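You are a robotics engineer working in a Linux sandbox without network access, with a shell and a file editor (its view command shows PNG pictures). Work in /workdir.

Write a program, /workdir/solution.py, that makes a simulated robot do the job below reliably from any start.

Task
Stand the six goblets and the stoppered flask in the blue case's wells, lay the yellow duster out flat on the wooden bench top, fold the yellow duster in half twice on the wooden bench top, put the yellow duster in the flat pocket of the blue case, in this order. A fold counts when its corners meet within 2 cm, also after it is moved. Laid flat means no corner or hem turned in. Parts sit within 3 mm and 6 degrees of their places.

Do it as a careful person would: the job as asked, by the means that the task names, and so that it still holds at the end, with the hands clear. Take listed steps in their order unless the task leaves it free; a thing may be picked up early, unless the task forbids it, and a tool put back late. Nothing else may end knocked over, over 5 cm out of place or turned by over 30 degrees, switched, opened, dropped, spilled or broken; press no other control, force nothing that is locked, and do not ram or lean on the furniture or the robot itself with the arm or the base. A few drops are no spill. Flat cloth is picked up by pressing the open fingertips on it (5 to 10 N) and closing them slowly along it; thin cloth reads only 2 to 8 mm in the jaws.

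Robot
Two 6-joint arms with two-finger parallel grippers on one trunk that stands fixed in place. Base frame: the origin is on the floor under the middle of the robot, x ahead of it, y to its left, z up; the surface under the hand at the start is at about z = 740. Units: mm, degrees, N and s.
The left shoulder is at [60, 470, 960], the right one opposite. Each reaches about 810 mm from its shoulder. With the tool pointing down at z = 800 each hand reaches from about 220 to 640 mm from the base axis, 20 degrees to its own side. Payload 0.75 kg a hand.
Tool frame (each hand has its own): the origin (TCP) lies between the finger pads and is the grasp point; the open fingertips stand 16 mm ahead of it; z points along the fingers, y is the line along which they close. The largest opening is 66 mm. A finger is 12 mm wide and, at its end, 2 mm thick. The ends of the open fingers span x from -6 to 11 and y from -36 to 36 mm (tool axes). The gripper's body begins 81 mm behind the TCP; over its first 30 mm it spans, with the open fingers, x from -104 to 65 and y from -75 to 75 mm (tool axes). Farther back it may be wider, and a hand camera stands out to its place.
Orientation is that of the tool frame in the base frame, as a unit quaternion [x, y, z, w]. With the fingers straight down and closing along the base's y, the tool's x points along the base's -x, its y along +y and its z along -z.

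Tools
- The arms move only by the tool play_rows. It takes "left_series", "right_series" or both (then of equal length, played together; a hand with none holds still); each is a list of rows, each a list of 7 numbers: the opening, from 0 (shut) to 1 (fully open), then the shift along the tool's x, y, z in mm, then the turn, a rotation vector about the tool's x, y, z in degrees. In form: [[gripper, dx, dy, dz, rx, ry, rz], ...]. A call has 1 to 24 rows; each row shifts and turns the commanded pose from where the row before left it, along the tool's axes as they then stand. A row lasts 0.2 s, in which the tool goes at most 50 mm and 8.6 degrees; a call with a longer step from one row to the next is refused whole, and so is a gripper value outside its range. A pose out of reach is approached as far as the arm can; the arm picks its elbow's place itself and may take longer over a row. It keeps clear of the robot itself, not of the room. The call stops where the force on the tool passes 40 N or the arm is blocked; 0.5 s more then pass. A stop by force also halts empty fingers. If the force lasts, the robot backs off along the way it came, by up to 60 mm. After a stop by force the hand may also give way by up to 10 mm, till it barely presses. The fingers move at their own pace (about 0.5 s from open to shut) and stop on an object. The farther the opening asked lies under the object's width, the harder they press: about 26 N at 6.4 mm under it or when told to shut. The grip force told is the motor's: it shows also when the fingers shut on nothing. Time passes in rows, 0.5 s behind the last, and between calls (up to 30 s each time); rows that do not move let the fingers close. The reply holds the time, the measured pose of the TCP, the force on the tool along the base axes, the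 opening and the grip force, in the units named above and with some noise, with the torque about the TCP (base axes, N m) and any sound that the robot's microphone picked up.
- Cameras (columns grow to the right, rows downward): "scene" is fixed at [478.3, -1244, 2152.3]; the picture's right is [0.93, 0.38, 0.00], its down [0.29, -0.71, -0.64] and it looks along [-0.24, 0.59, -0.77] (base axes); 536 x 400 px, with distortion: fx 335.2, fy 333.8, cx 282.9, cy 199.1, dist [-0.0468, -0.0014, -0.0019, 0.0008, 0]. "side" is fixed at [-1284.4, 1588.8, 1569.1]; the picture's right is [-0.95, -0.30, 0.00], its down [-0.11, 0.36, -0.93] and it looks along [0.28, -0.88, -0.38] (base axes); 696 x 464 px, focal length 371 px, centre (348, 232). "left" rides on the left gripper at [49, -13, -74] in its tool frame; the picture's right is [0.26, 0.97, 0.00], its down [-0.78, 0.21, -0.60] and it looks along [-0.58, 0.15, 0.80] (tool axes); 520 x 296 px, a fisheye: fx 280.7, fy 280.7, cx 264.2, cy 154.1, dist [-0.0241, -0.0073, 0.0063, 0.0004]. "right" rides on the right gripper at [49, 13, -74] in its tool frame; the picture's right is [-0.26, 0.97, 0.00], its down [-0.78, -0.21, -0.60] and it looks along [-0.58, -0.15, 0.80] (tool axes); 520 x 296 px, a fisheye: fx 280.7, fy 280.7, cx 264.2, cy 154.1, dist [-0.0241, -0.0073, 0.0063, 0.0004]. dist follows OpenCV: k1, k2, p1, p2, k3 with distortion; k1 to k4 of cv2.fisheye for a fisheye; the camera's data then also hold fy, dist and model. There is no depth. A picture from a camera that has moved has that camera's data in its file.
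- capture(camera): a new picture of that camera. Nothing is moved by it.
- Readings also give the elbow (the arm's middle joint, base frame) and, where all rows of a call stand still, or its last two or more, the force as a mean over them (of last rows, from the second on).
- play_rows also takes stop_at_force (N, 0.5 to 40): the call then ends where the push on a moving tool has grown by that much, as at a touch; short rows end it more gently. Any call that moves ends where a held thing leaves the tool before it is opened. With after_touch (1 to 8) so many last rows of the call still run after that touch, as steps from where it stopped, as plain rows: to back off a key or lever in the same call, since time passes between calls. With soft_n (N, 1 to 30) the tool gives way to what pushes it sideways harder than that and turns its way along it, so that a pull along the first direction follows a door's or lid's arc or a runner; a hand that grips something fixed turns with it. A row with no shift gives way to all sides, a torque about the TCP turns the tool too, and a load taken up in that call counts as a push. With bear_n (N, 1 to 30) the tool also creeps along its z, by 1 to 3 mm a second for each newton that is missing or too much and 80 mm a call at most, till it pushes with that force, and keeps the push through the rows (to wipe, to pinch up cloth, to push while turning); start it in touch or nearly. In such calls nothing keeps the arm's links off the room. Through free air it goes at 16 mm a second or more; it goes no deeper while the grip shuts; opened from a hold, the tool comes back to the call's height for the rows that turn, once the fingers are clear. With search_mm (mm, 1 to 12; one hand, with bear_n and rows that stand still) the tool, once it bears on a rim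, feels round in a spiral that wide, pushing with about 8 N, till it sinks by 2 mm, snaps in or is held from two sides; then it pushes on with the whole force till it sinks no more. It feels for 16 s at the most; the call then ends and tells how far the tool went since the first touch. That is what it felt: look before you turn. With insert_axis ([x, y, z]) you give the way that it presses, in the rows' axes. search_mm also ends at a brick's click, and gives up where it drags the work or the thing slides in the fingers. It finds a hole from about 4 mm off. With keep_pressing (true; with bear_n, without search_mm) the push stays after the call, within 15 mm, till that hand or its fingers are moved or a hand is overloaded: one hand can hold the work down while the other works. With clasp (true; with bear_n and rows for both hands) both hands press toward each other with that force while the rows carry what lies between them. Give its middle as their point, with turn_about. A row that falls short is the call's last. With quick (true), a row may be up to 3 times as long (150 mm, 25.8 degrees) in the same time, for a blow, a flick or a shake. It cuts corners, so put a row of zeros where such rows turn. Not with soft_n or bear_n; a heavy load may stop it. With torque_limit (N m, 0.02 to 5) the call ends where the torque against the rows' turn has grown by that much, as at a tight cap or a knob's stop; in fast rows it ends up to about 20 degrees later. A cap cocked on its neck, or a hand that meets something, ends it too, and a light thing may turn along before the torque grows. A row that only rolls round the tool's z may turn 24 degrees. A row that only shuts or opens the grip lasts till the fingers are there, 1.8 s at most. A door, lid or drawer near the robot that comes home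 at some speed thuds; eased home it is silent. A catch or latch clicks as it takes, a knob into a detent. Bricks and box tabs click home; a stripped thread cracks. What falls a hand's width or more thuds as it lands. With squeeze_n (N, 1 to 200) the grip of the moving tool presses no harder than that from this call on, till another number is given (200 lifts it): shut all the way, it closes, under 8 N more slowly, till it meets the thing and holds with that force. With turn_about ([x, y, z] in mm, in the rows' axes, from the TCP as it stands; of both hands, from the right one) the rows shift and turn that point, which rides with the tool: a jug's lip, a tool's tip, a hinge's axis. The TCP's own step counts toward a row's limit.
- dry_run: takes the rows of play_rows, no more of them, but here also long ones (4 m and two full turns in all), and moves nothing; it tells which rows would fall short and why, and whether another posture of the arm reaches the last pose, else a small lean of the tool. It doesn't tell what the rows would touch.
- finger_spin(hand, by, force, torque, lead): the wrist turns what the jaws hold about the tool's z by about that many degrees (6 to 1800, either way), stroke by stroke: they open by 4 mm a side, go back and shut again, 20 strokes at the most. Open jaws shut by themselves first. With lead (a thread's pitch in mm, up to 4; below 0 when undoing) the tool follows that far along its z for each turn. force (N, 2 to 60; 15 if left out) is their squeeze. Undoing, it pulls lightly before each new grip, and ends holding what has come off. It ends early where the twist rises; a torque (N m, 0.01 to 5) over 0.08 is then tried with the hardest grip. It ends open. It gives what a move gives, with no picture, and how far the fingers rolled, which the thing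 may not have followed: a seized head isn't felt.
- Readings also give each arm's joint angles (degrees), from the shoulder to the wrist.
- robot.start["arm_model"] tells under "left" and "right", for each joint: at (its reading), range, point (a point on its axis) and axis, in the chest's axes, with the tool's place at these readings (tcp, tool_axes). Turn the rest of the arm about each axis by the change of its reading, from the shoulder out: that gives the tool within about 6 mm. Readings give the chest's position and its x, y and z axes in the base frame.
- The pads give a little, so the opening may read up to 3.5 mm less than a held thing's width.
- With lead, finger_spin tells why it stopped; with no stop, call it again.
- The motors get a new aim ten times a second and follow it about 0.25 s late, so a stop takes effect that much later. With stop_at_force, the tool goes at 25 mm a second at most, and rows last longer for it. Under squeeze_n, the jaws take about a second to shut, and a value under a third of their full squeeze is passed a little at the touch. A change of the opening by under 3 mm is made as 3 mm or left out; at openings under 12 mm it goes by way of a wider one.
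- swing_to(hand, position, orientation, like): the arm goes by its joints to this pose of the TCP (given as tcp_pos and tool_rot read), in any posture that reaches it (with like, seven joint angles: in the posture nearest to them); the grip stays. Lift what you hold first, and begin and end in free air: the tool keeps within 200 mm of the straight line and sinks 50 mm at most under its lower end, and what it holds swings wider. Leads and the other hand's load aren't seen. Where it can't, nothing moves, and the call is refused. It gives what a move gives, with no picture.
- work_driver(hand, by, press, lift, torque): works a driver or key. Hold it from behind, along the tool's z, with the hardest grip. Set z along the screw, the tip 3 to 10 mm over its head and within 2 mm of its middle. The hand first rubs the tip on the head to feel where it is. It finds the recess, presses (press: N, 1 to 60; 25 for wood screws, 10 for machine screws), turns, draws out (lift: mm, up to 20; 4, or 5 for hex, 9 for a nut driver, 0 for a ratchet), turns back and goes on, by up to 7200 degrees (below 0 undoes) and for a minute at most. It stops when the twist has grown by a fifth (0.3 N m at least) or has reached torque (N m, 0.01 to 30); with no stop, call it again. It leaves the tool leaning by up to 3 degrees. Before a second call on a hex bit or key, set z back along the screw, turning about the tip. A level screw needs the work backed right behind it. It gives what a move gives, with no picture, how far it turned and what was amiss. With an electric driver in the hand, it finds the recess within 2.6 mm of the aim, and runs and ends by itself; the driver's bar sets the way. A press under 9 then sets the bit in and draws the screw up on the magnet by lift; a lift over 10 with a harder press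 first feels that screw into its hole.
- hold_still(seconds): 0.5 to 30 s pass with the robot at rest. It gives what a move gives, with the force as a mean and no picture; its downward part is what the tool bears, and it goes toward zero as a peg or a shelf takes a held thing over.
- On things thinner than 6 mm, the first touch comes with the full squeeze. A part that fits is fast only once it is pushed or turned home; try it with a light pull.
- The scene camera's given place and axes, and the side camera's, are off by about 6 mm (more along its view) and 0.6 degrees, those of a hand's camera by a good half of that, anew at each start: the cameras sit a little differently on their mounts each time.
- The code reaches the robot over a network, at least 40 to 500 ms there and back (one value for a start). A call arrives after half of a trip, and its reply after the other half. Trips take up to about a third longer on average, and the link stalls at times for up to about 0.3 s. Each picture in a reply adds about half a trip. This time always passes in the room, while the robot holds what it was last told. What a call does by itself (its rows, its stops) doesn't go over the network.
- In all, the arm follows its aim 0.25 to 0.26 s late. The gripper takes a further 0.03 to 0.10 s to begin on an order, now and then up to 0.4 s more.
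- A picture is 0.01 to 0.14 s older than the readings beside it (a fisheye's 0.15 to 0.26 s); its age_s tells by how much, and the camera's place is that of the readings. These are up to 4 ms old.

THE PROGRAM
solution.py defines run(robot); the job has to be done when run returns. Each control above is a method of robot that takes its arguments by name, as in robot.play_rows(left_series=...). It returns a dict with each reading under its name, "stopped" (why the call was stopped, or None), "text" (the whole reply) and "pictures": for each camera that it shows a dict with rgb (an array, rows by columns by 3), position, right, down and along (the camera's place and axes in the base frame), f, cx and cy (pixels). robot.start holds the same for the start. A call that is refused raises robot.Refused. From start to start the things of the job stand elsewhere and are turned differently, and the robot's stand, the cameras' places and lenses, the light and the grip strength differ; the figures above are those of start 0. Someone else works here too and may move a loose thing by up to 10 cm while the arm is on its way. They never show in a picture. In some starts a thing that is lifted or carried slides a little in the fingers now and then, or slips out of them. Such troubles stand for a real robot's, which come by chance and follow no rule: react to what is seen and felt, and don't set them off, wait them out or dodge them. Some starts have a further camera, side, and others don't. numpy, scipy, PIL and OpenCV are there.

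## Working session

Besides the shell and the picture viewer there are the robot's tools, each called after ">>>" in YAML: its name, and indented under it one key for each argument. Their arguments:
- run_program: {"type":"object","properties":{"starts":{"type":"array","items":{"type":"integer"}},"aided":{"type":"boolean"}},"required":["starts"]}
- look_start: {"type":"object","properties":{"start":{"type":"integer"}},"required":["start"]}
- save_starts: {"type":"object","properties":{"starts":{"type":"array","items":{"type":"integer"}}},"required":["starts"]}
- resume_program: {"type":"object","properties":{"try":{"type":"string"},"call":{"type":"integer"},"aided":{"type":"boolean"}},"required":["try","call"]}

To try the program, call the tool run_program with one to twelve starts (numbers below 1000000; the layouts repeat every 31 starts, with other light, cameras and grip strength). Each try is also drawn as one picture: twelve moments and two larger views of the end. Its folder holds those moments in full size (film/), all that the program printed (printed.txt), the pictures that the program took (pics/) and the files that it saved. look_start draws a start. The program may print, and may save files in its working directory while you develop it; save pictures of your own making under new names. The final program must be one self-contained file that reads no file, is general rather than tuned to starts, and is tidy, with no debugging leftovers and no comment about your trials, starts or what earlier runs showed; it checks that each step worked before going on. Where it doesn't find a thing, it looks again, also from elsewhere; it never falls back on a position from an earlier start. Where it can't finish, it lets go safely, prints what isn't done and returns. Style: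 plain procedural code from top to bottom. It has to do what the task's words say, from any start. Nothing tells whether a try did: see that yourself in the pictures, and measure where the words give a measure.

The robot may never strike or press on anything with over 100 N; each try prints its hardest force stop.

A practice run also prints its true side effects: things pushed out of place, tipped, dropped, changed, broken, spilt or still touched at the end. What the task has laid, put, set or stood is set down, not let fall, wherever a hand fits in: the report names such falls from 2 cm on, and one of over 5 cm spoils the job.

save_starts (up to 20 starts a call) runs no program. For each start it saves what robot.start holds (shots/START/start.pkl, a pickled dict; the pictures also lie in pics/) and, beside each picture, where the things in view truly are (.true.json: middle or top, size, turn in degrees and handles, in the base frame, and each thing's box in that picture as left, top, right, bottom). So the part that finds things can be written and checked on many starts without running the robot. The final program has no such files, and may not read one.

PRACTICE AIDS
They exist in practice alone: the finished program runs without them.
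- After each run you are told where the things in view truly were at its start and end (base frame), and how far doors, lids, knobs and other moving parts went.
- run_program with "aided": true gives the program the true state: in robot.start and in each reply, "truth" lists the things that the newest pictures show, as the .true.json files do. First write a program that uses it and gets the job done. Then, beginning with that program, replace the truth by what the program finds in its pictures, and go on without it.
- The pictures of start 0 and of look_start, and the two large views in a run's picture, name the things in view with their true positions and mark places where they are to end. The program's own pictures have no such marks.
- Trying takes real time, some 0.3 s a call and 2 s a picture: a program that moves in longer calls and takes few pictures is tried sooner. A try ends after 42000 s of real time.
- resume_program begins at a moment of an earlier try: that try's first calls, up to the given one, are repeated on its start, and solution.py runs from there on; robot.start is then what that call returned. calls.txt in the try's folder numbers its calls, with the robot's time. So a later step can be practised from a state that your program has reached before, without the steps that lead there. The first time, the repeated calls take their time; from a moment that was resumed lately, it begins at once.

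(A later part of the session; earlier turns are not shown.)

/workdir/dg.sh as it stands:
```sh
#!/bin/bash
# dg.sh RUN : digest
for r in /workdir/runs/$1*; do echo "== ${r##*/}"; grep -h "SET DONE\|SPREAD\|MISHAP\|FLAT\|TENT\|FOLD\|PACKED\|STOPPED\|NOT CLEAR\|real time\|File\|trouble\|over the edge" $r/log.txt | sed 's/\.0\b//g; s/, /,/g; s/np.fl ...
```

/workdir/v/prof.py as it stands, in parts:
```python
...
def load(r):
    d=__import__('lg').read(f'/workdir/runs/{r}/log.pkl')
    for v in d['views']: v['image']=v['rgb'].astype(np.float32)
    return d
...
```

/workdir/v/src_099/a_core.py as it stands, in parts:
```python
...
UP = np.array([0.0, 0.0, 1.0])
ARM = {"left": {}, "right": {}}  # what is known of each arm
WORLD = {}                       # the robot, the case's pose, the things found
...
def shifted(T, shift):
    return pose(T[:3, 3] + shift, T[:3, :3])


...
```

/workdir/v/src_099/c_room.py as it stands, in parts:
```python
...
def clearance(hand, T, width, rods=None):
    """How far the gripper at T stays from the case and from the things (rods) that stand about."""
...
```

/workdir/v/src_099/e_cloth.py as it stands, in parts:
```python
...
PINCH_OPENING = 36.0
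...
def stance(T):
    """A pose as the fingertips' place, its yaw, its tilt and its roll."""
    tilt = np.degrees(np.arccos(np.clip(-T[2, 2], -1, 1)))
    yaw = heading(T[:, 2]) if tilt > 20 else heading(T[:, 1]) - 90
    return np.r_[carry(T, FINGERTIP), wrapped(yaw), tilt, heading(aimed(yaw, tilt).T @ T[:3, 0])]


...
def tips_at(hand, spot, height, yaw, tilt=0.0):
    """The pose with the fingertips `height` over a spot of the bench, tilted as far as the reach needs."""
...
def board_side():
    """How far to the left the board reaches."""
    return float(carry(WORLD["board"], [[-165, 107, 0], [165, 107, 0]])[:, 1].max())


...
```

```bash
cd /workdir && sed -n '/^def examine/,/^def /p;/^def survey_set/,/^def /p' src/h_set.py && sed -n 284,302p runs/099_start127/log.txt | cut -c1-200; python3 - <<'EOF'
import pickle
L=pickle.load(open('runs/099_start127/log.pkl','rb'))
for n,name,k,text,tr in L['calls'][174:226:10]:
    for t in tr or []:
        if t['name']=='engraved flask': print(n,{k:v for k,v in t.items() if k not in('box',)})
print([(v['id'],v['call']) for v in L['views'] if 200<v['call']<230])
EOF
cat v/fl.py; cat show.py | head -40
```

```text
def examine(kind, T, things):
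    """Look closely for a thing that may lie at T; returns it in a list if it is there."""
    views = close_views(middle_of(kind, T), 190, FROM_ABOVE)
    leave_out(views, things)
    found, merit = fit_stray(views, kind, carry(T, SEEN_AT[kind] * UP)) if views else (None, 0)
    for view in views: view["things"] = [dict(kind=kind, T=found)] * (found is not None); view["others"] = things  #DEV
    if merit > 0.3:
        return [dict(kind=kind, T=found, share=1.0, examined=True)]
    WORLD["misses"].append(middle_of(kind, T))
    return []


def check_stopper(things):
def survey_set(spots=SET_VIEWS, sought=("goblet",)):
    """Look over case and board, and closely wherever a missing thing of the sought kinds may lie; returns all found."""
    views = []
    for frame, x, y, yaw, distance in spots:
        T = viewpoint(carry(WORLD[frame], [x, y, RIM]), yaw, distance)
        ARM["right"]["grip"] = FULL
        if views:
            go("right", T, rest=2)
        else:
            travel(T, WORLD.get("rods") or rods_about([]))
        views.append(snap("right"))
        views[-1]["tag"] = "set"  #DEV
        if len(views) == 1:
            refind_case(views[0])
        else:
            follow_case(views[-1], 0.3)
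    things = find_set(views)
    WORLD["rods"] = rods_about(things)
    things = check_stopper(things)
    for kind in set(sought) & set(missing_from(things)):
        for T in find_strays(views, kind)[:3]:
            if kind in missing_from(things) and room_for(middle_of(kind, T)[None], WORLD["rods"]) > 0:
                things = things + examine(kind, T, things)
                WORLD["rods"] = rods_about(things)
    for view in views: view["things"] = things  #DEV
    return things


def look_closely(thing, at, others):
[207 322s]   stray flask [ 612. -179.  766.] (array([ 627., -157.,  769.]), 89, 67) 0.22
[207 322s]   stray flask [ 651. -199.  766.] (array([ 650., -198.,  769.]), 111, -29) 0.2
[207 322s]   stray flask [268. -23. 766.] (array([264., -12., 775.]), 86, 76) 0.05
[207 322s] travel at 866 sag 0 rows 1 10 2
[210 347s] case 73 fits 0 moved [-4.2 -5.  -0.2] camera [0. 0. 0. 0. 0. 0.]
[210 347s] travel at 861 sag 0 rows 1 8 2
[213 351s] case 74 fits 26 moved [-4.3 -5.1 -0.2] camera [ 0.4  0.2  0.1 -0.  -0.1 -0.1]
[213 351s] travel at 857 sag 0 rows 1 8 2
[216 354s] case 75 fits 62 moved [-4.3 -5.  -0.2] camera [ 0.  -0.3  0.4 -0.1  0.  -0.1]
[216 354s]   stray flask [ 620. -173.  769.] (array([ 637., -156.,  766.]), 88, 60) 0.15
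[216 354s] travel at 853 sag 0 rows 1 15 2
[219 361s] case 76 fits 0 moved [-4.3 -5.  -0.2] camera [0. 0. 0. 0. 0. 0.]
[219 361s] travel at 852 sag 0 rows 1 8 2
[222 364s] case 77 fits 23 moved [-4.3 -5.  -0.2] camera [0. 0. 0. 0. 0. 0.]
[222 364s] travel at 853 sag 0 rows 1 8 2
[225 367s] case 78 fits 0 moved [-4.3 -5.  -0.2] camera [0. 0. 0. 0. 0. 0.]
[225 367s]   stray flask [ 636. -190.  776.] (array([ 643., -198.,  770.]), 111, -29) 0.32
[226 370s] MARK set8 call 226
[226 370s] plan -inf None
175 {'name': 'engraved flask', 'centre': [650.0, -193.0, 764.0], 'size': [51.0, 51.0, 107.0], 'yaw': -115.0, 'tilt': 105, 'foot_top_z': [725.0, 804.0]}
185 {'name': 'engraved flask', 'centre': [650.0, -193.0, 764.0], 'size': [51.0, 51.0, 107.0], 'yaw': -115.0, 'tilt': 105, 'foot_top_z': [725.0, 804.0]}
195 {'name': 'engraved flask', 'centre': [650.0, -193.0, 764.0], 'size': [51.0, 51.0, 107.0], 'yaw': -115.0, 'tilt': 105, 'foot_top_z': [725.0, 804.0]}
205 {'name': 'engraved flask', 'centre': [650.0, -193.0, 764.0], 'size': [51.0, 51.0, 107.0], 'yaw': -115.0, 'tilt': 105, 'foot_top_z': [725.0, 804.0]}
215 {'name': 'engraved flask', 'centre': [650.0, -193.0, 764.0], 'size': [51.0, 51.0, 107.0], 'yaw': -115.0, 'tilt': 105, 'foot_top_z': [725.0, 804.0]}
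225 {'name': 'engraved flask', 'centre': [650.0, -193.0, 764.0], 'size': [51.0, 51.0, 107.0], 'yaw': -115.0, 'tilt': 105, 'foot_top_z': [725.0, 804.0]}
[(69, 201), (70, 203), (71, 205), (72, 207), (73, 210), (74, 213), (75, 216), (76, 219), (77, 222), (78, 225), (79, 228)]
from t1 import *
import sys
for a in sys.argv[1:]:
    r,tag,k=a.split(':'); d=setup(r)
    idx=[i for i,v in enumerate(d['views']) if v.get('tag')==tag]; G=[[idx[0]]]
    for x,y in zip(idx,idx[1:]):
        if y==x+1: G[-1].append(y)
        else: G.append([y])
    vs=[d['views'][i] for i in G[int(k)]][:10 if tag=='set' else 3]
    for v in vs: v.pop('brass',None)
    leave_out(vs,[t for t in vs[0].get('others',vs[0].get('things',[])) if t['kind']!='flask'])
    sp=stray_spots(vs,'flask') if tag=='set' else [np.array([600,-209,782.])]
    print(a,[middle_of('flask',t['T']).round() for t in vs[0].get('things',[]) if t['kind']=='flask'],[s.round() for s in sp[:4]]); DEV['lines'].clear()
    for s in sp[:2]: fit_stray(vs,'flask',s)
    print('\n'.join(DEV['lines']).replace('array',''))
import sys,pickle,numpy as np,cv2
from mont import montage
# show.py OUT cols scale RUN:id,id,... [file.png ...]
ims=[];lab=[]
for a in sys.argv[4:]:
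    if a.endswith('.png'): ims.append(cv2.imread(a)); lab.append(a.split('/')[-1]); continue
    raw=a.endswith('!'); a=a.rstrip('!')
    run,ids=a.split(':'); L=__import__('lg').read(f'runs/{run}/log.pkl'); V=L['views']; S=L.get('shown') or {}
    sel=[]
    for p in ids.split(','):
        if '~' in p: x,y=p.split('~'); sel+=list(range(len(V)))[int(x or 0):(int(y) if y else None)]
        elif p.lstrip('-').isdigit(): sel.append(int(p))
        else: sel+=[v['id'] for v in V if v.get('tag')==p]
    for i in sel: ims.append((S.get(V[i]['id'],V[i]['rgb']) if not raw else V[i]['rgb'])[:,:,::-1].copy()); lab.append(f"{run.split('start')[1]}:{V[i]['id']} c{V[i]['call']} {V[i].get('tag','')}")
montage(ims,int(sys.argv[2]),sys.argv[1],float(sys.argv[3]),lab)
```

```bash
cd /workdir && ./dg.sh 099_start124; ./dg.sh 099_start130; ./dg.sh 099_start145; ./dg.sh 099_start133 | head -12
```

```text
== 099_start124
[281 592s] SET DONE
[284 598s] SPREAD
[598 1222s] MISHAP no two neighbouring corners were found
[611 1247s] SPREAD
[660 1352s] MISHAP the hands could not be brought level
[672 1376s] SPREAD
[846 1779s] over the edge open 0.85 top 760 sides [228,251,232,257,378,292]
[871 1833s] FLAT open 0.97 top 754 sides [270,269,266,267,381,377]
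[905 1898s] TENT excess {'left': (11.4),'right': (nan)} along 9.6
[914 1918s] MISHAP its halves came out unequal
[930 1946s] FLAT open 0.96 top 754 sides [269,273,264,264,381,375]
[955 1989s] TENT excess {'left': (-4.7),'right': (nan)} along 1.6
[968 2017s] FOLD1 sides [144,296,128,280] dents [7,23,6,8] open 0.49 APART [20,29]
[969 2018s] MISHAP the corners do not meet after the first fold
[977 2031s] SPREAD
[1186 2486s] FLAT open 0.96 top 753 sides [267,268,260,256,386,357]
[1210 2527s] TENT excess {'left': (14.7),'right': (nan)} along 9.7
[1219 2548s] MISHAP its halves came out unequal
[1290 2702s] in | File "solution.py",line 3111,in run | File "solution.py",line 2100,in see_to_duster | File "solution.py",line 1725,in iron | File "s
[1290 2702s] real time 5329 MB 229 cpu 201
== 099_start130
[242 522s] SET DONE
[245 528s] SPREAD
[525 1152s] FLAT open 0.96 top 749 sides [267,270,269,275,383,381]
[549 1191s] TENT excess {'left': (9.8),'right': (1.3)} along -0.6
[563 1224s] FOLD1 sides [140,280,140,280] dents [3,6,4,3] open 0.50 APART [2,9]
[621 1365s] FOLD2 sides [141,140,141,140] dents [4,6,4,2] open 0.25 APART [4,7,7,10,12,13]
[701 1544s] MISHAP the folded duster could not be slid to the bench's end
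[714 1570s] SPREAD
[812 1804s] SPREAD
[969 2193s] over the edge open 0.71 top 769 sides [268,219,255,99,336,253]
[1050 2397s] over the edge open 0.8 top 771 sides [272,270,199,228,352,307]
[1066 2436s] FLAT open 0.96 top 751 sides [270,272,266,264,381,377]
[1098 2494s] TENT excess {'left': (-8.6),'right': (8.7)} along 14.5
[1107 2516s] MISHAP its halves came out unequal
[1117 2534s] FLAT open 0.97 top 751 sides [274,262,270,270,383,378]
[1152 2603s] TENT excess {'left': (8.7),'right': (5.9)} along -2.7
[1167 2640s] FOLD1 sides [143,281,139,280] dents [2,5,5,3] open 0.50 APART [5,6]
[1195 2709s] py",line 2015,in second_fold | File "solution.py",line 1976,in clamp_end | File "solution.py",line 1965,in slide_to_end | File "solution.
[1195 2709s] real time 5017 MB 221 cpu 172
== 099_start145
[254 453s] SET DONE
[257 462s] SPREAD
[352 665s] FLAT open 0.96 top 750 sides [264,270,274,264,388,370]
[386 730s] TENT excess {'left': (-14.9),'right': (-3.1)} along 14.2
[395 749s] MISHAP its halves came out unequal
[420 795s] FLAT open 0.98 top 748 sides [266,273,272,267,387,375]
[454 860s] TENT excess {'left': (5.5),'right': (2.6)} along 5.4
[468 890s] FOLD1 sides [141,281,145,282] dents [0,6,7,2] open 0.50 APART [4,12]
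[469 891s] MISHAP the corners do not meet after the first fold
[478 906s] SPREAD
[585 1137s] FLAT open 0.97 top 750 sides [266,268,270,270,389,371]
[628 1215s] TENT excess {'left': (6),'right': (6.2)} along 10.2
[642 1246s] FOLD1 sides [136,288,147,286] dents [11,14,7,3] open 0.50 APART [15,17]
[643 1247s] MISHAP the corners do not meet after the first fold
[652 1262s] SPREAD
[808 1608s] over the edge open 0.87 top 753 sides [265,272,232,243,372,329]
[830 1652s] FLAT open 0.97 top 750 sides [269,268,270,265,382,376]
[874 1738s] TENT excess {'left': (8.1),'right': (6.1)} along -4.4
[888 1769s] FOLD1 sides [143,281,142,281] dents [1,5,7,2] open 0.51 APART [10,23]
[949 1908s] FOLD2 sides [142,152,142,149] dents [2,3,4,2] open 0.27 APART [5,18,19,21,24,27]
[950 1909s] MISHAP the corners do not meet after the second fold
[960 1929s] SPREAD
[1074 2175s] FLAT open 0.97 top 751 sides [269,266,264,268,385,370]
[1119 2267s] TENT excess {'left': (4.3),'right': (5.1)} along 1.5
[1133 2297s] FOLD1 sides [145,288,140,277] dents [2,14,7,0] open 0.50 APART [7,16]
[1134 2299s] MISHAP the corners do not meet after the first fold
[1143 2313s] SPREAD
[1346 2706s] tion.py",line 3331,in main | File "solution.py",line 3111,in run | File "solution.py",line 2105,in see_to_duster | File "solution.py",lin
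[1346 2706s] real time 5090 MB 225 cpu 113
== 099_start133
[233 433s] SET DONE
[237 443s] SPREAD
[323 650s] SPREAD
[416 860s] FLAT open 0.96 top 749 sides [273,265,267,273,386,377]
[417 862s] MISHAP the right hand cannot reach the bench beside the case
[427 880s] FLAT open 0.96 top 749 sides [273,265,267,273,386,377]
[428 882s] MISHAP the right hand cannot reach the bench beside the case
[460 955s] FLAT open 0.97 top 748 sides [272,266,268,274,387,377]
[461 957s] MISHAP the right hand cannot reach the bench beside the case
[486 1014s] FLAT open 0.97 top 749 sides [273,270,267,271,387,377]
[487 1016s] MISHAP the right hand cannot reach the bench beside the case
```

```bash
cd /workdir && cat v/t1.py | head -30; cat src/c_room.py | grep -v "#DEV"; cat > v/r133.py <<'EOF'
from t1 import *
import sys,pickle
for r in sys.argv[1:]:
    n,arm,world=pickle.load(open('/workdir/runs/%s/mark_flat.pkl'%r,'rb'))
    for h in ARM: ARM[h].update(arm[h])
    WORLD.update(world)
    print(r,'board_side',round(board_side(),1),'case',WORLD['case'][:2,3].round(1),'err',ARM['right']['errors'][:16].round(1))
    y=board_side()+56
    for x in range(420,270,-20):
        T=tips_at('right',(x,y),4,86)
        print(' ',x,None if T is None else (round(stance(T)[4]),round(clearance('right',shifted(T,-4*UP),PINCH_OPENING),1)),end='')
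    print()
EOF
cd v && PYTHONPATH=.. python3 r133.py 099_start133 099_start126 099_start129 099_start135 099_start145
```

```text
from prof import *
import solution as S, glob
def setup(r):
    d=load(r)
    for h in ARM: ARM[h].update(d['arm'][h])
    WORLD.clear(); WORLD.update(d['world']); WORLD.setdefault('board',WORLD['case']); WORLD['misses']=[]; return d
def draw(v,things,s=1):
    im=cv2.resize(v['rgb'][:,:,::-1],None,fx=s,fy=s,interpolation=cv2.INTER_CUBIC).copy()
    for t in things:
        _,at,n,g=edges_in_view(v,t['kind'],t['T'])
        for p,k in zip(at,g): cv2.circle(im,tuple(np.rint((p+.5)*s-.5).astype(int)),0 if s<2 else 1,(255,0,0) if k else (255,255,0),-1)
    return im
KIND={'small goblet':'goblet','engraved flask':'flask','flask stopper':'stopper'}
if __name__=="__main__":
  for r in sorted(glob.glob('/workdir/runs/031*')):
    r=r.split('/')[-1]; d=setup(r); V=[v for v in d['views'] if v.get('tag')=='survey']
    DEV['lines'].clear(); t0=time.time()
    th=find_standing(V); dt=time.time()-t0
    out=[]
    for t in d['extra']:
        if t.get('late') and not t['tilt'] and 'stop' not in t['name']:
            c=[x for x in th if x['kind']==KIND[t['name']] and length((x['T'][:3,3]-t['centre'])[:2])<10]
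            out.append("%s %.2f"%((c[0]['T'][:2,3]-t['centre'][:2]).round(1),c[0]['share']) if c else 'MISS')
    print(r,len(th),'%.1fs'%dt,out); print('    rejected',sorted([float(l.split()[-1]) for l in DEV['lines'] if float(l.split()[-1])<=.36])[::-1][:6])


# ---------------------------------------------------------------- keeping clear

FINGERTIP = np.array([4.0, 0.0, TIP])
PLATE = (-250, -610, 770), (178, 610, 845)       # what the arms stand on, with the room that they keep from it


def box_shell(low, high, step=9.0):
    axes = [np.linspace(a, b, int(np.ceil((b - a) / step)) + 1) for a, b in zip(low, high)]
    grid = np.stack(np.meshgrid(*axes, indexing="ij"), -1).reshape(-1, 3)
    return grid[np.any((grid == low) | (grid == high), axis=1)]


def gripper_body(hand):
    """Points on the rail, the camera, the bracket opposite it and the wrist, in the tool frame."""
    camera_y = -13 * SIDE[hand]
    return np.vstack([box_shell((-36, -76, -100), (26, 76, -76), 12),
                      box_shell((20, camera_y - 13, -98), (65, camera_y + 13, -73)),
                      box_shell((-110, -24, -140), (-36, 24, -92), 13),
                      box_shell((-38, -22, -225), (20, 22, -100), 22)])


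BODY = {hand: gripper_body(hand) for hand in SIDE}


def finger_points(width):
    """Points on both fingers at an opening, in the tool frame."""
    points = []
    for back in (0, 4, 8, 13, 19, 26, 34, 43, 53, 64, 76, 90):
        for x in np.linspace(max(-0.44 * back, -31), min(8 + 0.25 * back, 27), 3 if back < 15 else 5):
            for y in (0.06 * back, min(2 + 0.38 * back, 27)):
                points += [(x, s * (width / 2 + y), TIP - back) for s in (-1, 1)]
    return np.array(points)


def box_distance(points, low, high):
    out = np.maximum(np.subtract(low, points), np.subtract(points, high))
    return np.linalg.norm(np.maximum(out, 0), axis=-1) + np.minimum(out.max(-1), 0)


def rod_distance(points, a, b, radius):
    """Distance from a cylinder with the axis from a to b."""
    axis, offset = unit(np.subtract(b, a)), points - np.asarray(a)
    along = offset @ axis
    out = np.stack([np.linalg.norm(offset - along[:, None] * axis, axis=1) - radius,
                    np.maximum(-along, along - length(np.subtract(b, a)))], 1)
    return np.linalg.norm(np.maximum(out, 0), axis=1) + np.minimum(out.max(1), 0)


def case_distance(points):
    """Distance from the case's walls and insert, from the board and from the room behind it where the leaflet leans."""
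    p, b = (carry(inverse(WORLD[frame]), points) for frame in ("case", "board"))
    boxes = [((-155, -100, 700), (155, 100, POCKET)), ((30, -100, 700), (155, 100, INSERT)),
             ((-155, -100, 700), (-151, 100, RIM)), ((151, -100, 700), (155, 100, RIM)),
             ((-155, -100, 700), (155, -96, RIM)), ((-155, 96, 700), (155, 100, RIM))]
    board = box_distance(b, (-165, -293, 700), (165, 107, BOARD))
    leaflet = np.maximum(215 + 0.36 * (b[:, 2] - BENCH) - b[:, 0], np.abs(b[:, 1] + 93) - 225)
    return np.min([box_distance(p, low, high) for low, high in boxes] + [board, leaflet], axis=0)


def clearance(hand, T, width, rods=None):
    """How far the gripper at T stays from the case and from the things (rods) that stand about."""
    body = carry(T, BODY[hand])
    points = np.vstack([carry(T, finger_points(width)), body])
    low = points[points[:, 2] < 960]
    room = body[:, 2].min() - BENCH
    if len(low):
        room = min([room, case_distance(low).min(), box_distance(low, *PLATE).min()]
                   + [rod_distance(low, *rod).min() for rod in (WORLD.get("rods", []) if rods is None else rods)])
    return float(room)


def hands_apart(hand, T):
    """How far the open gripper at T stays from the other one."""
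    other = OTHER[hand]
    return cdist(carry(T, np.vstack([finger_points(FULL), BODY[hand]])),
                 carry(tool(other), np.vstack([finger_points(ARM[other]["width"]), BODY[other]]))).min()Traceback (most recent call last):
  File "/workdir/v/r133.py", line 1, in <module>
    from t1 import *
  File "/workdir/v/t1.py", line 1, in <module>
    from prof import *
  File "/workdir/v/prof.py", line 2, in <module>
    from solution import *
  File "/workdir/solution.py", line 3, in <module>
    import cv2
ModuleNotFoundError: No module named 'cv2'
```

```bash
cd /workdir/v && echo $PYTHONPATH; python3 r133.py 099_start133 099_start126 099_start129 099_start135 099_start145
```

```text
099_start133 board_side 98.3 case [446.8 -14.4] err [ 0.7 -3.4  2.7  0.1 -0.1 -0.2 -1.3  0.   0.2  6.3 -1.6 -0.   0.   0.  -0.   0. ]
  420 None  400 None  380 (48, -1.8)  360 (40, 1.4)  340 (36, 6.7)  320 (32, 1.4)  300 (28, 7.9)  280 (26, 20.7)
099_start126 board_side 92.2 case [444.  -18.8] err [-0.4  0.7  5.   0.2  0.2  0.1  0.5  0.   0.3 -1.1 -1.1  1.5  0.   0.   0.2  0.2]
  420 None  400 (54, -13.0)  380 (42, -0.9)  360 (36, 6.1)  340 (32, 11.3)  320 (28, 8.0)  300 (26, 11.3)  280 (22, 21.7)
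099_start129 board_side 88.8 case [443.6 -20.2] err [ 0.7 -0.6 -0.6  0.1  0.1 -0.1 -0.5  0.5 -0.2  0.5  0.5 -3.1 -0.  -0.  -0.1  0. ]
  420 None  400 (46, 0.1)  380 (40, 1.4)  360 (34, 8.1)  340 (30, 12.0)  320 (26, 11.5)  300 (24, 14.5)  280 (22, 19.8)
099_start135 board_side 90.3 case [444.6 -18.9] err [ 0.4  3.8  4.1  0.  -0.1  0.1  0.4  0.2  0.4 -2.2 -0.6 -0.8 -0.   0.   0.1  0.2]
  420 None  400 (46, -1.5)  380 (40, 1.4)  360 (34, 8.2)  340 (30, 13.0)  320 (26, 11.5)  300 (24, 14.5)  280 (20, 22.0)
099_start145 board_side 88.2 case [432.2 -23.4] err [ 0.4 -2.5  3.2  0.1  0.  -0.2 -1.2  0.2  0.2  3.2  2.7  1.1 -0.   0.  -0.1  0.1]
  420 None  400 (50, -5.5)  380 (40, 1.4)  360 (36, 6.1)  340 (32, 11.1)  320 (28, 9.6)  300 (24, 14.6)  280 (22, 18.2)
```

```bash
cd /workdir/v && cat > r133.py <<'EOF'
from t1 import *
import sys,pickle
for r in sys.argv[1:]:
    n,arm,world=pickle.load(open('/workdir/runs/%s/mark_flat.pkl'%r,'rb'))
    for h in ARM: ARM[h].update(arm[h])
    WORLD.update(world)
    print(r,'board_side',round(board_side(),1),'case',WORLD['case'][:2,3].round(1))
    for yaw in (86,81,76):
      for dy in (66,56,46,36):
        y=board_side()+dy
        print(yaw,dy,end=': ')
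        for x in range(380,280,-10):
            T=tips_at('right',(x,y),4,yaw)
            print('%3d'%x,'   -   ' if T is None else '%2d/%4.1f'%(stance(T)[4],clearance('right',shifted(T,-4*UP),PINCH_OPENING)),end=' |')
        print()
EOF
python3 r133.py 099_start133 099_start135
```

```text
099_start133 board_side 98.3 case [446.8 -14.4]
86 66: 380    -    |370 52/-9.3 |360 45/ 1.8 |350 42/ 1.4 |340 40/ 4.1 |330 38/ 1.5 |320 36/ 0.6 |310 34/-0.6 |300 32/ 1.2 |290 29/ 9.0 |
86 56: 380 48/-1.8 |370 44/-1.5 |360 40/ 1.4 |350 38/ 4.0 |340 36/ 6.7 |330 34/ 2.0 |320 32/ 1.4 |310 29/ 4.6 |300 27/ 7.9 |290 25/13.6 |
86 46: 380 42/-1.7 |370 38/ 0.9 |360 36/ 2.4 |350 34/ 3.9 |340 32/ 5.7 |330 29/ 5.0 |320 27/ 8.0 |310 25/11.3 |300 25/11.3 |290 24/15.0 |
86 36: 380 36/-1.4 |370 34/-0.1 |360 32/ 1.7 |350 29/ 3.4 |340 27/ 5.1 |330 25/ 6.8 |320 24/ 8.6 |310 24/ 8.6 |300 22/10.7 |290 20/12.8 |
81 66: 380 50/-5.5 |370 45/-1.3 |360 42/ 1.4 |350 40/ 1.0 |340 38/ 1.7 |330 36/ 1.3 |320 34/ 0.8 |310 32/ 1.2 |300 29/ 7.7 |290 29/16.8 |
81 56: 380 44/-1.2 |370 40/ 1.4 |360 38/ 3.7 |350 36/ 6.0 |340 34/ 3.6 |330 32/ 2.5 |320 29/ 4.7 |310 27/ 7.9 |300 27/10.0 |290 25/18.7 |
81 46: 380 38/-1.6 |370 36/-1.0 |360 34/ 0.5 |350 32/ 2.7 |340 29/ 5.0 |330 27/ 7.4 |320 27/ 7.5 |310 25/ 9.9 |300 24/12.3 |290 24/12.4 |
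81 36: 380 34/-0.7 |370 32/ 0.6 |360 29/ 2.0 |350 27/ 3.4 |340 27/ 3.5 |330 25/ 4.9 |320 24/ 6.4 |310 22/ 8.0 |300 22/ 8.1 |290 20/ 9.8 |
76 66: 380 45/-1.2 |370 44/-1.6 |360 40/-1.2 |350 38/ 1.7 |340 36/-0.6 |330 34/ 2.0 |320 34/ 0.8 |310 32/ 5.0 |300 29/15.2 |290 27/20.4 |
76 56: 380 42/-0.9 |370 38/ 3.8 |360 36/ 6.0 |350 34/ 5.5 |340 32/ 1.2 |330 32/ 2.1 |320 29/ 4.8 |310 27/ 9.0 |300 27/13.7 |290 25/16.0 |
76 46: 380 38/ 0.4 |370 34/-0.1 |360 32/ 1.7 |350 32/ 1.7 |340 29/ 3.5 |330 27/ 5.7 |320 25/ 7.9 |310 25/ 8.0 |300 24/10.3 |290 22/12.6 |
76 36: 380 34/-0.7 |370 32/-2.0 |360 29/-0.7 |350 27/ 0.7 |340 25/ 2.1 |330 24/ 3.6 |320 24/ 3.7 |310 22/ 5.2 |300 22/ 5.3 |290 20/ 7.1 |
099_start135 board_side 90.3 case [444.6 -18.9]
86 66: 380 44/ 2.8 |370 40/ 5.0 |360 38/ 7.3 |350 36/ 8.0 |340 34/ 9.1 |330 32/ 3.4 |320 29/ 5.0 |310 27/ 8.0 |300 25/11.3 |290 25/13.0 |
86 56: 380 40/ 1.4 |370 36/ 6.0 |360 34/ 8.2 |350 32/10.5 |340 29/13.0 |330 27/ 8.7 |320 25/11.5 |310 24/14.5 |300 24/14.5 |290 22/18.7 |
86 46: 380 34/-0.1 |370 32/ 2.1 |360 29/ 4.4 |350 27/ 6.7 |340 25/ 9.0 |330 24/11.3 |320 24/11.2 |310 22/13.5 |300 20/15.8 |290 20/15.8 |
86 36: 380 32/-0.3 |370 27/ 2.2 |360 25/ 3.6 |350 24/ 4.9 |340 24/ 4.9 |330 22/ 6.3 |320 20/ 8.0 |310 18/ 9.8 |300 18/ 9.7 |290 15/11.6 |
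81 66: 380 42/ 0.9 |370 38/ 5.1 |360 36/ 5.8 |350 34/ 7.9 |340 32/ 5.0 |330 29/ 4.7 |320 27/ 8.2 |310 27/ 8.0 |300 25/12.2 |290 24/20.4 |
81 56: 380 36/ 5.0 |370 34/ 6.4 |360 32/ 8.0 |350 29/ 9.9 |340 27/ 9.6 |330 27/ 8.0 |320 25/11.4 |310 24/14.6 |300 22/18.1 |290 22/18.6 |
81 46: 380 32/ 1.7 |370 29/ 3.4 |360 27/ 5.2 |350 27/ 5.2 |340 25/ 7.2 |330 24/ 9.3 |320 22/11.5 |310 22/11.5 |300 20/13.6 |290 18/15.8 |
81 36: 380 29/-1.9 |370 27/-0.9 |360 25/ 0.5 |350 24/ 1.8 |340 22/ 3.3 |330 20/ 5.0 |320 20/ 5.0 |310 18/ 6.8 |300 18/ 6.8 |290 15/ 8.7 |
76 66: 380 40/ 1.4 |370 36/ 4.7 |360 34/ 5.9 |350 32/ 6.9 |340 32/ 1.2 |330 29/ 4.6 |320 27/ 8.1 |310 25/11.6 |300 25/17.0 |290 24/22.0 |
76 56: 380 36/ 2.2 |370 34/ 3.5 |360 32/ 5.2 |350 29/ 7.2 |340 27/ 7.9 |330 25/11.3 |320 24/13.9 |310 24/13.8 |300 22/16.1 |290 22/16.1 |
76 46: 380 32/ 1.7 |370 29/ 3.4 |360 27/ 5.1 |350 25/ 6.8 |340 24/ 8.4 |330 24/ 8.4 |320 22/10.2 |310 20/11.9 |300 20/11.8 |290 18/13.5 |
76 36: 380 27/-0.4 |370 25/-1.7 |360 24/-0.6 |350 24/-0.6 |340 22/ 0.8 |330 20/ 2.6 |320 20/ 2.6 |310 18/ 4.5 |300 15/ 6.3 |290 15/ 6.3 |
```

```bash
cd /workdir && awk '/FOLD2/{f=1} f{print} /MISHAP/{if(f) exit}' runs/099_start130/log.txt | cut -c1-220; grep -n "#DEV" src/f_fold.py | sed -n 1,30p | cut -c1-260
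```

```text
[621 1365s] FOLD2 area 19856 sides [141, 140, 141, 140] dents [4, 6, 4, 2] open 0.25 corners [[437, 415, 745], [430, 405, 741], [437, 405, 743], [439, 412, 744]] APART [4, 7, 7, 10, 12, 13]
[622 1367s] MARK fold2 call 622
[625 1376s] case 145 fits 164 moved [-4.7 -3.4  0.3] camera [-0.  -0.1 -0.9  0.  -0.  -0. ]
[629 1395s] drag [398. 442.] [  7. 164.] 92 miss [ 2.4 -0.7  1.3  0.2  0.2 -0.8] [-2.7 -3.2  7.6]
[633 1402s] map view 146 n 2 area 19577.0 open 0.25
[633 1402s] turned area 19577 sides [138, 141, 139, 140] dents [1, 4, 7, 3] open 0.25 corners [[439, 641, 745], [449, 634, 741], [449, 641, 743], [442, 643, 744]] APART [4, 7, 7, 10, 12, 13]
[633 1402s] to end [ 0. 43.] 4 size 140
[636 1409s] drag [377. 588.] [ 4. 43.] 4 miss [ 2.4 -4.   0.3 -0.2 -0.  -0. ] [-5.9 -5.   7.4]
[642 1419s] map view 148 n 2 area 19698.0 open 0.26
[642 1419s] to end [0. 9.] 1 size 140
[645 1427s] drag [384. 622.] [1. 9.] 1 miss [ 7.5 -1.7  0.4  0.6 -0.7 -0.8] [-7.3 -6.8 16.7]
[646 1428s]  then [ 5.2  4.   0.9  1.  -1.3 -0. ] [6.8 1.3 3.2]
[652 1439s] map view 150 n 2 area 18431.0 open 0.25
[652 1439s] to end [ 0. -5.] 2 size 140
[655 1449s] drag [386. 594.] [ 3. -5.] 2 miss [ 1.6  2.7  0.5  0.3 -0.   0.2] [-8.1 -2.1  6. ]
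[661 1459s] map view 152 n 2 area 18045.0 open 0.25
[661 1459s] to end [ 0. -6.] -1 size 140
[664 1468s] drag [391. 594.] [-2. -6.] -1 miss [ 4.1  3.8  0.4  0.6 -0.8 -0.3] [5.1 2.5 5.3]
[665 1469s]  then [ 6.6  1.6  2.   1.1 -2.2 -0.5] [ 5.8  3.4 -2.3]
[669 1475s] map view 153 n 1 area 17999.0 open 0.24
[669 1475s] to end [ 0. -7.] -1 size 140
[672 1482s] drag [390. 595.] [-2. -7.] -1 miss [ 2.5  5.4  0.2  0.6 -0.8 -0. ] [6.2 4.4 3.7]
[673 1483s]  then [ 6.2  0.8  1.8  1.1 -2.3 -0.7] [ 5.9  2.2 -2.7]
[677 1491s] map view 154 n 1 area 17724.0 open 0.24
[677 1491s] to end [ 0. -8.] -1 size 140
[680 1500s] drag [391. 596.] [-2. -8.] -1 miss [ 2.6  4.5  0.6  0.4 -1.1  0.3] [4.2 3.9 2.4]
[681 1501s]  then [ 5.7 -1.1  1.8  0.6 -2.3 -0. ] [ 6.5  3.  -3. ]
[685 1508s] map view 155 n 1 area 18029.0 open 0.24
[685 1508s] to end [ 0. -6.] -2 size 140
[688 1517s] drag [394. 595.] [-4. -6.] -2 miss [ 4.7  3.6  0.6  0.6 -1.  -0.1] [7.2 3.7 2.7]
[689 1519s]  then [ 4.9  1.   1.6  0.9 -2.1 -0.1] [ 7.8  3.5 -3.9]
[693 1526s] map view 156 n 1 area 17823.0 open 0.24
[693 1526s] to end [-1. -7.] 0 size 140
[696 1535s] drag [397. 596.] [-2. -7.] 0 miss [ 3.1  5.1  0.6  0.5 -1.1  0.5] [7.4 5.5 0.6]
[697 1537s]  then [ 6.8 -1.3  2.5  0.6 -2.1 -0.1] [ 7.   2.3 -4.2]
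[701 1544s] map view 157 n 1 area 18026.0 open 0.24
[701 1544s] MISHAP the folded duster could not be slid to the bench's end
34:    view["tag"] = "hems"; view["dots"] = []  #DEV
44:        view["dots"] += list(np.r_[tip_of(hand)[:2], BENCH + 1] + along[:, None] * np.r_[inward, 0] + off[:, None] * outward)  #DEV
51:        dev_print("  hem", side, np.sum(near), "from", along[near].min(), "to", along[near].max(), "slope", round(np.degrees(slope), 1), "at", round(reaches[-1], 1))  #DEV
52:    dev_hems(hand, inward, reaches)  #DEV
65:    dev_print("aim", hand, "shift", round(shift, 1), "extra", 2 * CREEP[hand], "size", round(size), round(near + far, 1))  #DEV
95:        dev_print("frame", frame.round().tolist(), "goal", goal.round(), "skew", round(skew, 1)); dev_report("")  #DEV
103:            dev_now("pinched")  #DEV
118:    dev_now("tent")  #DEV
122:    dev_print("TENT excess", {h: round(e, 1) for h, e in excess.items()}, "along", round(skew, 1))  #DEV
144:    dev_print("skew", round(skew, 1), "drift", round(drift)); dev_now("hanging"); dev_mark("fold1up")  #DEV
150:    dev_folded("FOLD1", strip); dev_mark("fold1")  #DEV
167:        dev_print("bench end", y - 146 + step.argmax(), step.max(), view["T"][:3, 3].round(), "board says", carry(WORLD["board"], [-45, 727, 0])[1])  #DEV
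196:        dev_print("felt", tip_of("left").round(1), "seen", bench_end(), ARM["left"]["force"])  #DEV
210:        dev_print("to end", shift.round(), round(swivel), "size", round(size))  #DEV
229:        dev_folded("at end", shape, frame); WORLD["frame"] = frame; dev_mark("atend%d" % round(1 / share))  #DEV
241:        dev_print("clamp tip", tip_of("left").round(1), ARM["left"]["width"], ARM["left"]["force"], stance(T).round()); dev_now("clamped")  #DEV
276:    dev_folded("FOLD2", square); dev_mark("fold2")  #DEV
```

```bash
cd /workdir && python3 - <<'EOF'
import json,glob
seen={}
for f in glob.glob('shots/*/pics/*.true.json')+glob.glob('shots/*/*.true.json'):
    d=json.load(open(f)); d=d if isinstance(d,list) else d.get('things',d)
    for t in d:
        if 'leaflet' in t['name']: seen[int(f.split('/')[1])%31]=(t.get('centre'),t.get('yaw'),t.get('size'),t.get('tilt'))
for k in sorted(seen): print(k,seen[k])
EOF
python3 show.py v/o.png 3 1 099_start127:73,76,77,78,70,71; sed -n 1,175p src/h_set.py | grep -v "#DEV"
```

```text
0 ([797.0, -202.0, 873.0], -97.0, [420.0, 193.0, 265.0], 0)
1 ([799.0, -155.0, 873.0], -87.0, [420.0, 193.0, 265.0], 0)
8 ([778.0, -160.0, 873.0], -91.0, [420.0, 193.0, 265.0], 0)
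15 ([780.0, -151.0, 873.0], -96.0, [420.0, 193.0, 265.0], 0)
28 ([788.0, -162.0, 873.0], -92.0, [420.0, 193.0, 265.0], 0)
29 ([768.0, -192.0, 873.0], -90.0, [420.0, 193.0, 265.0], 0)


# ---------------------------------------------------------------- moving the goblets, the flask and its stopper

# For each kind: heights at which it is held, the point of the fingers that holds it, the opening before and after.
HOLDS = dict(goblet=((47, 52), (3, 0, 0), 54, 42), flask=((104,), (3, 0, 2), 50, 38), stopper=((20.5,), (4, 0, 11), 42, 32))
RODS = dict(goblet=[(0, 60, 17)], flask=[(0, 66, 25.5), (66, 107, 12.5)], stopper=[(0, 24, 11), (24, 39, 6)])
# A thing's way down to its place: aside, above, lean. The low edge of its foot enters a well first and finds the wall.
STRAIGHT = [(0, height, 0) for height in (26, 20, 15, 11, 8, 5, 2, 0, -2)]
WAYS_IN = dict(
    goblet=[(4.5, 30, 16), (4.5, 23, 16), (4.5, 17, 16), (4.5, 13, 16), (4.5, 10.5, 16), (3, 9.5, 16), (1, 8.5, 16),
            (-1, 7, 16), (-1.5, 5, 13), (-1, 3, 9), (-0.5, 1.5, 5), (0, -0.5, 2), (0, -2, 0)],
    flask=[(4, 30, 9), (4, 23, 9), (4, 17, 9), (4, 13, 9), (4, 10.5, 9), (2.5, 9.5, 9), (1, 9, 9),
           (-0.5, 8, 8), (-1.5, 6.5, 6), (-1, 4.5, 3), (-0.5, 2, 1), (0, 0, 0), (0, -2, 0)],
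    stopper=STRAIGHT)
ANY_TURN = range(-180, 180, 12)


def rods_of(things):
    return [(carry(thing["T"], a * UP), carry(thing["T"], b * UP), radius)
            for thing in things for a, b, radius in RODS[thing["kind"]]]


def rods_about(things, but=None):
    """What stands in the way: the stopper's block and these things."""
    block = carry(WORLD["board"], [*BLOCK, BOARD])
    return [(block, block + 14 * UP, 19)] + rods_of([thing for thing in things if thing is not but])


def is_upright(T):
    return T[2, 2] > 0.9


def on_end(T):
    return abs(T[2, 2]) > 0.9


def tidied(T):
    """The same pose of a thing; if it lies, with its y axis level."""
    return T if is_upright(T) else pose(T[:3, 3], turn(2, heading(T[:3, 2])) @ turn(1, np.degrees(np.arccos(T[2, 2]))))


def lies_in_case(thing):
    return not is_upright(thing["T"]) and any(support(point) > BOARD for point in carry(thing["T"], skin(thing["kind"])))


def opening_for(thing):
    """How wide the fingers open to take a thing."""
    return HOLDS[thing["kind"]][2] - 9 * (not is_upright(thing["T"])) - min(WORLD["daring"], 4)


def room_for(points, rods):
    return min(rod_distance(points, *rod).min() for rod in rods)


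def grips_on(thing):
    """Ways to hold a thing: poses of the tool in its frame."""
    heights, pad = HOLDS[thing["kind"]][:2]
    angles = [(0, tilt) for tilt in range(0, 51, 5)]
    if not is_upright(thing["T"]):
        heights, pad = (84,) if thing["kind"] == "flask" else heights, np.maximum(pad, (0, 0, 6))
        angles = [(yaw, tilt) for yaw in (0, 180) for tilt in range(-130, 131, 5)
                  if (thing["T"][:3, :3] @ aimed(yaw, tilt))[2, 2] < -0.6]
    return [pose(height * UP - aimed(*both) @ pad, aimed(*both)) for height in heights for both in angles]


def backed_off(T):
    """The pose from which the hand looks at what it is about to take at T."""
    return shifted(T, 22 * UP - 38 * T[:3, 2])


def ease(T):
    """From 0 down: how much the right arm is cramped, stretched or twisted at T."""
    if not reachable("right", T):
        return -np.inf
    q = true_joints("right", T, USUAL)
    wrist = T[:3, 3] - LINKS[5, 2] * T[:3, 2] - shoulder("right")
    limits = max(250 - length(wrist[:2]), 0) / 15 + max(44 - q[2], 0) / 2 + max(30 - q[4], 0) / 4
    return -limits - abs(q[3]) / 60 - abs(q[5]) / 60


def best_turn(T, grip, turns, width, rods, least=2):
    """For a thing at T that may be turned on the spot: the merit of the best pose of the tool, and that pose."""
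    best = (-np.inf, None)
    for angle in turns:
        at = nudged(T, np.r_[0, 0, 0, angle * (T[:3, 2] if on_end(T) else UP)]) @ grip
        poses = backed_off(at), shifted(at, 35 * UP), shifted(at, 5 * toward(bearing("right", at[:3, 3])) - 4 * UP)
        if ease(at) + 12 > best[0] and all(reachable("right", P) for P in poses):
            room = clearance("right", at, width, rods)
            if room > least and min(clearance("right", P, width, rods) for P in poses[:2]) > least + 1:
                tried = sum(length(gap(at, P)) < 25 for P in WORLD["in vain"])
                best = max(best, (min(room, 12) + ease(at) - 6 * tried, at), key=lambda entry: entry[0])
    return best


def plan_transfer(candidates, goal, things):
    """Which of these things to bring to the goal, and how: (thing, grip, tool's pose to take it, its pose at the goal)."""
    best, placings = (-np.inf, None), {}
    for thing in candidates:
        before, after, rods = opening_for(thing), HOLDS[thing["kind"]][3], rods_about(things, thing)
        fallen = rods_about([other for other in things if not is_upright(other["T"])], thing)
        placed = carry(goal, skin(thing["kind"]))
        if room_for(placed[-24:], rods) < 0 or room_for(placed, fallen) < 3:
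            continue
        for grip in grips_on(thing):
            if grip.tobytes() not in placings:
                placings[grip.tobytes()] = best_turn(goal, grip, ANY_TURN, after, rods)
            merit, leave = placings[grip.tobytes()]
            merit -= 5 * (1 + grip[2, 2]) + length((thing["T"] - goal)[:2, 3]) / 200 + 20 * (thing["share"] < 0.5)
            if merit + 12 > best[0]:
                more, at = best_turn(thing["T"], grip, ANY_TURN if on_end(thing["T"]) else [0], before, rods, 2 - WORLD["daring"])
                if merit + more > best[0]:
                    best = (merit + more, (thing, grip, at, leave @ inverse(grip)))
    return best[1]


def free_places(kind, things):
    """Poses on free felt for a thing that needs another grip: standing, then lying level on either side."""
    spots = carry(WORLD["board"], level_grid(-90, 100, -260, -160, BOARD, 30.0).reshape(-1, 3))
    rods = rods_about(things)
    spots = sorted(spots, key=lambda spot: -min(room_for(spot[None] + 10 * UP, rods), 90) + 0.1 * abs(spot[0] - 450))[:3]
    lying = [pose(spot + RADIUS[kind] * UP, turn(1, 90) @ turn(2, roll)) @ pose(-HEIGHT[kind] / 2 * UP)
             for spot in spots for roll in (0, 180)]
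    return [pose(spot) for spot in spots] + lying


def next_job(things):
    """The next transfer, with the place that it fills, if any, and the other things; None if there is none."""
    home = {thing["place"]: thing["T"] for thing in things if thing.get("home")}
    goals = [(kind, well, well_pose(well)) for kind, well in PLACES if well not in home]
    if FLASK_WELL in home and "mouth" not in home:
        goals.append(("stopper", "mouth", pose(carry(home[FLASK_WELL], PLUGGED[:3, 3]))))
    for kind, place, goal in goals:
        loose = [dict(thing, T=tidied(thing["T"])) for thing in things if thing["kind"] == kind and not thing.get("home")]
        scene = loose + [thing for thing in things if thing["kind"] != kind or thing.get("home")]
        lying = [thing for thing in loose if not is_upright(thing["T"])]
        urgent, asides = [thing for thing in lying if lies_in_case(thing)], free_places(kind, things)
        for candidates, T, filled in ([(urgent, goal, place)] + [(urgent, T, None) for T in asides]
                                      + [(loose, goal, place)] + [(lying, T, None) for T in asides]):
            plan = plan_transfer(candidates, T, scene) if candidates else None
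            if plan:
                return (*plan, filled, [thing for thing in scene if thing is not plan[0]])
    return None


def travel(T, rods, load=None):
    """Bring the right hand to T: up, across and down, as low as it and its load stay clear, if possible even should
    the load slide down in the fingers."""
    anchor("right")
    start, width = tool("right"), max(ARM["right"]["width"], ARM["right"]["grip"])
    goal = true_joints("right", T, USUAL)

    def room(q, sag=0):
        P = true_tool("right", q)
        points = carry(P, np.vstack([FINGERTIP] + ([] if load is None else [load, load + sag * UP])))
        return min(clearance("right", P, width, rods), case_distance(points).min(), points[:, 2].min() - BENCH,
                   room_for(points, rods))

    if goal is None:
        raise Trouble("a pose of the right hand is out of its reach")
    first_room, last_room = (min(room(q) - 2, 1) for q in (ARM["right"]["q"], goal))
    heights = min(start[2, 3], T[2, 3]) + np.array([0, 20, 35, 50, 65, 80, 100, 125, 150, 180, 220])
    for sag, height in product((0,) if load is None else (20, 0), heights):
        first, last = (raised("right", P, height - P[2, 3]) if height > P[2, 3] else P for P in (start, T))
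        up = joint_path("right", line(start, first, 16))
        down = joint_path("right", [T] + line(T, last, 16), goal)
        if up is None or down is None:
            continue
        across = joint_path("right", line(first, last, 26), up[-1])
        if across is None or np.abs(across[-1] - down[-1]).max() > 1:
            across = joint_line("right", down[-1], up[-1])
        if (all(room(q, sag) > 7 for q in up[-1:] + across)
                and all(room(q) > least for path, least in ((up[1:], first_room), (down[2:], last_room)) for q in path)):
```

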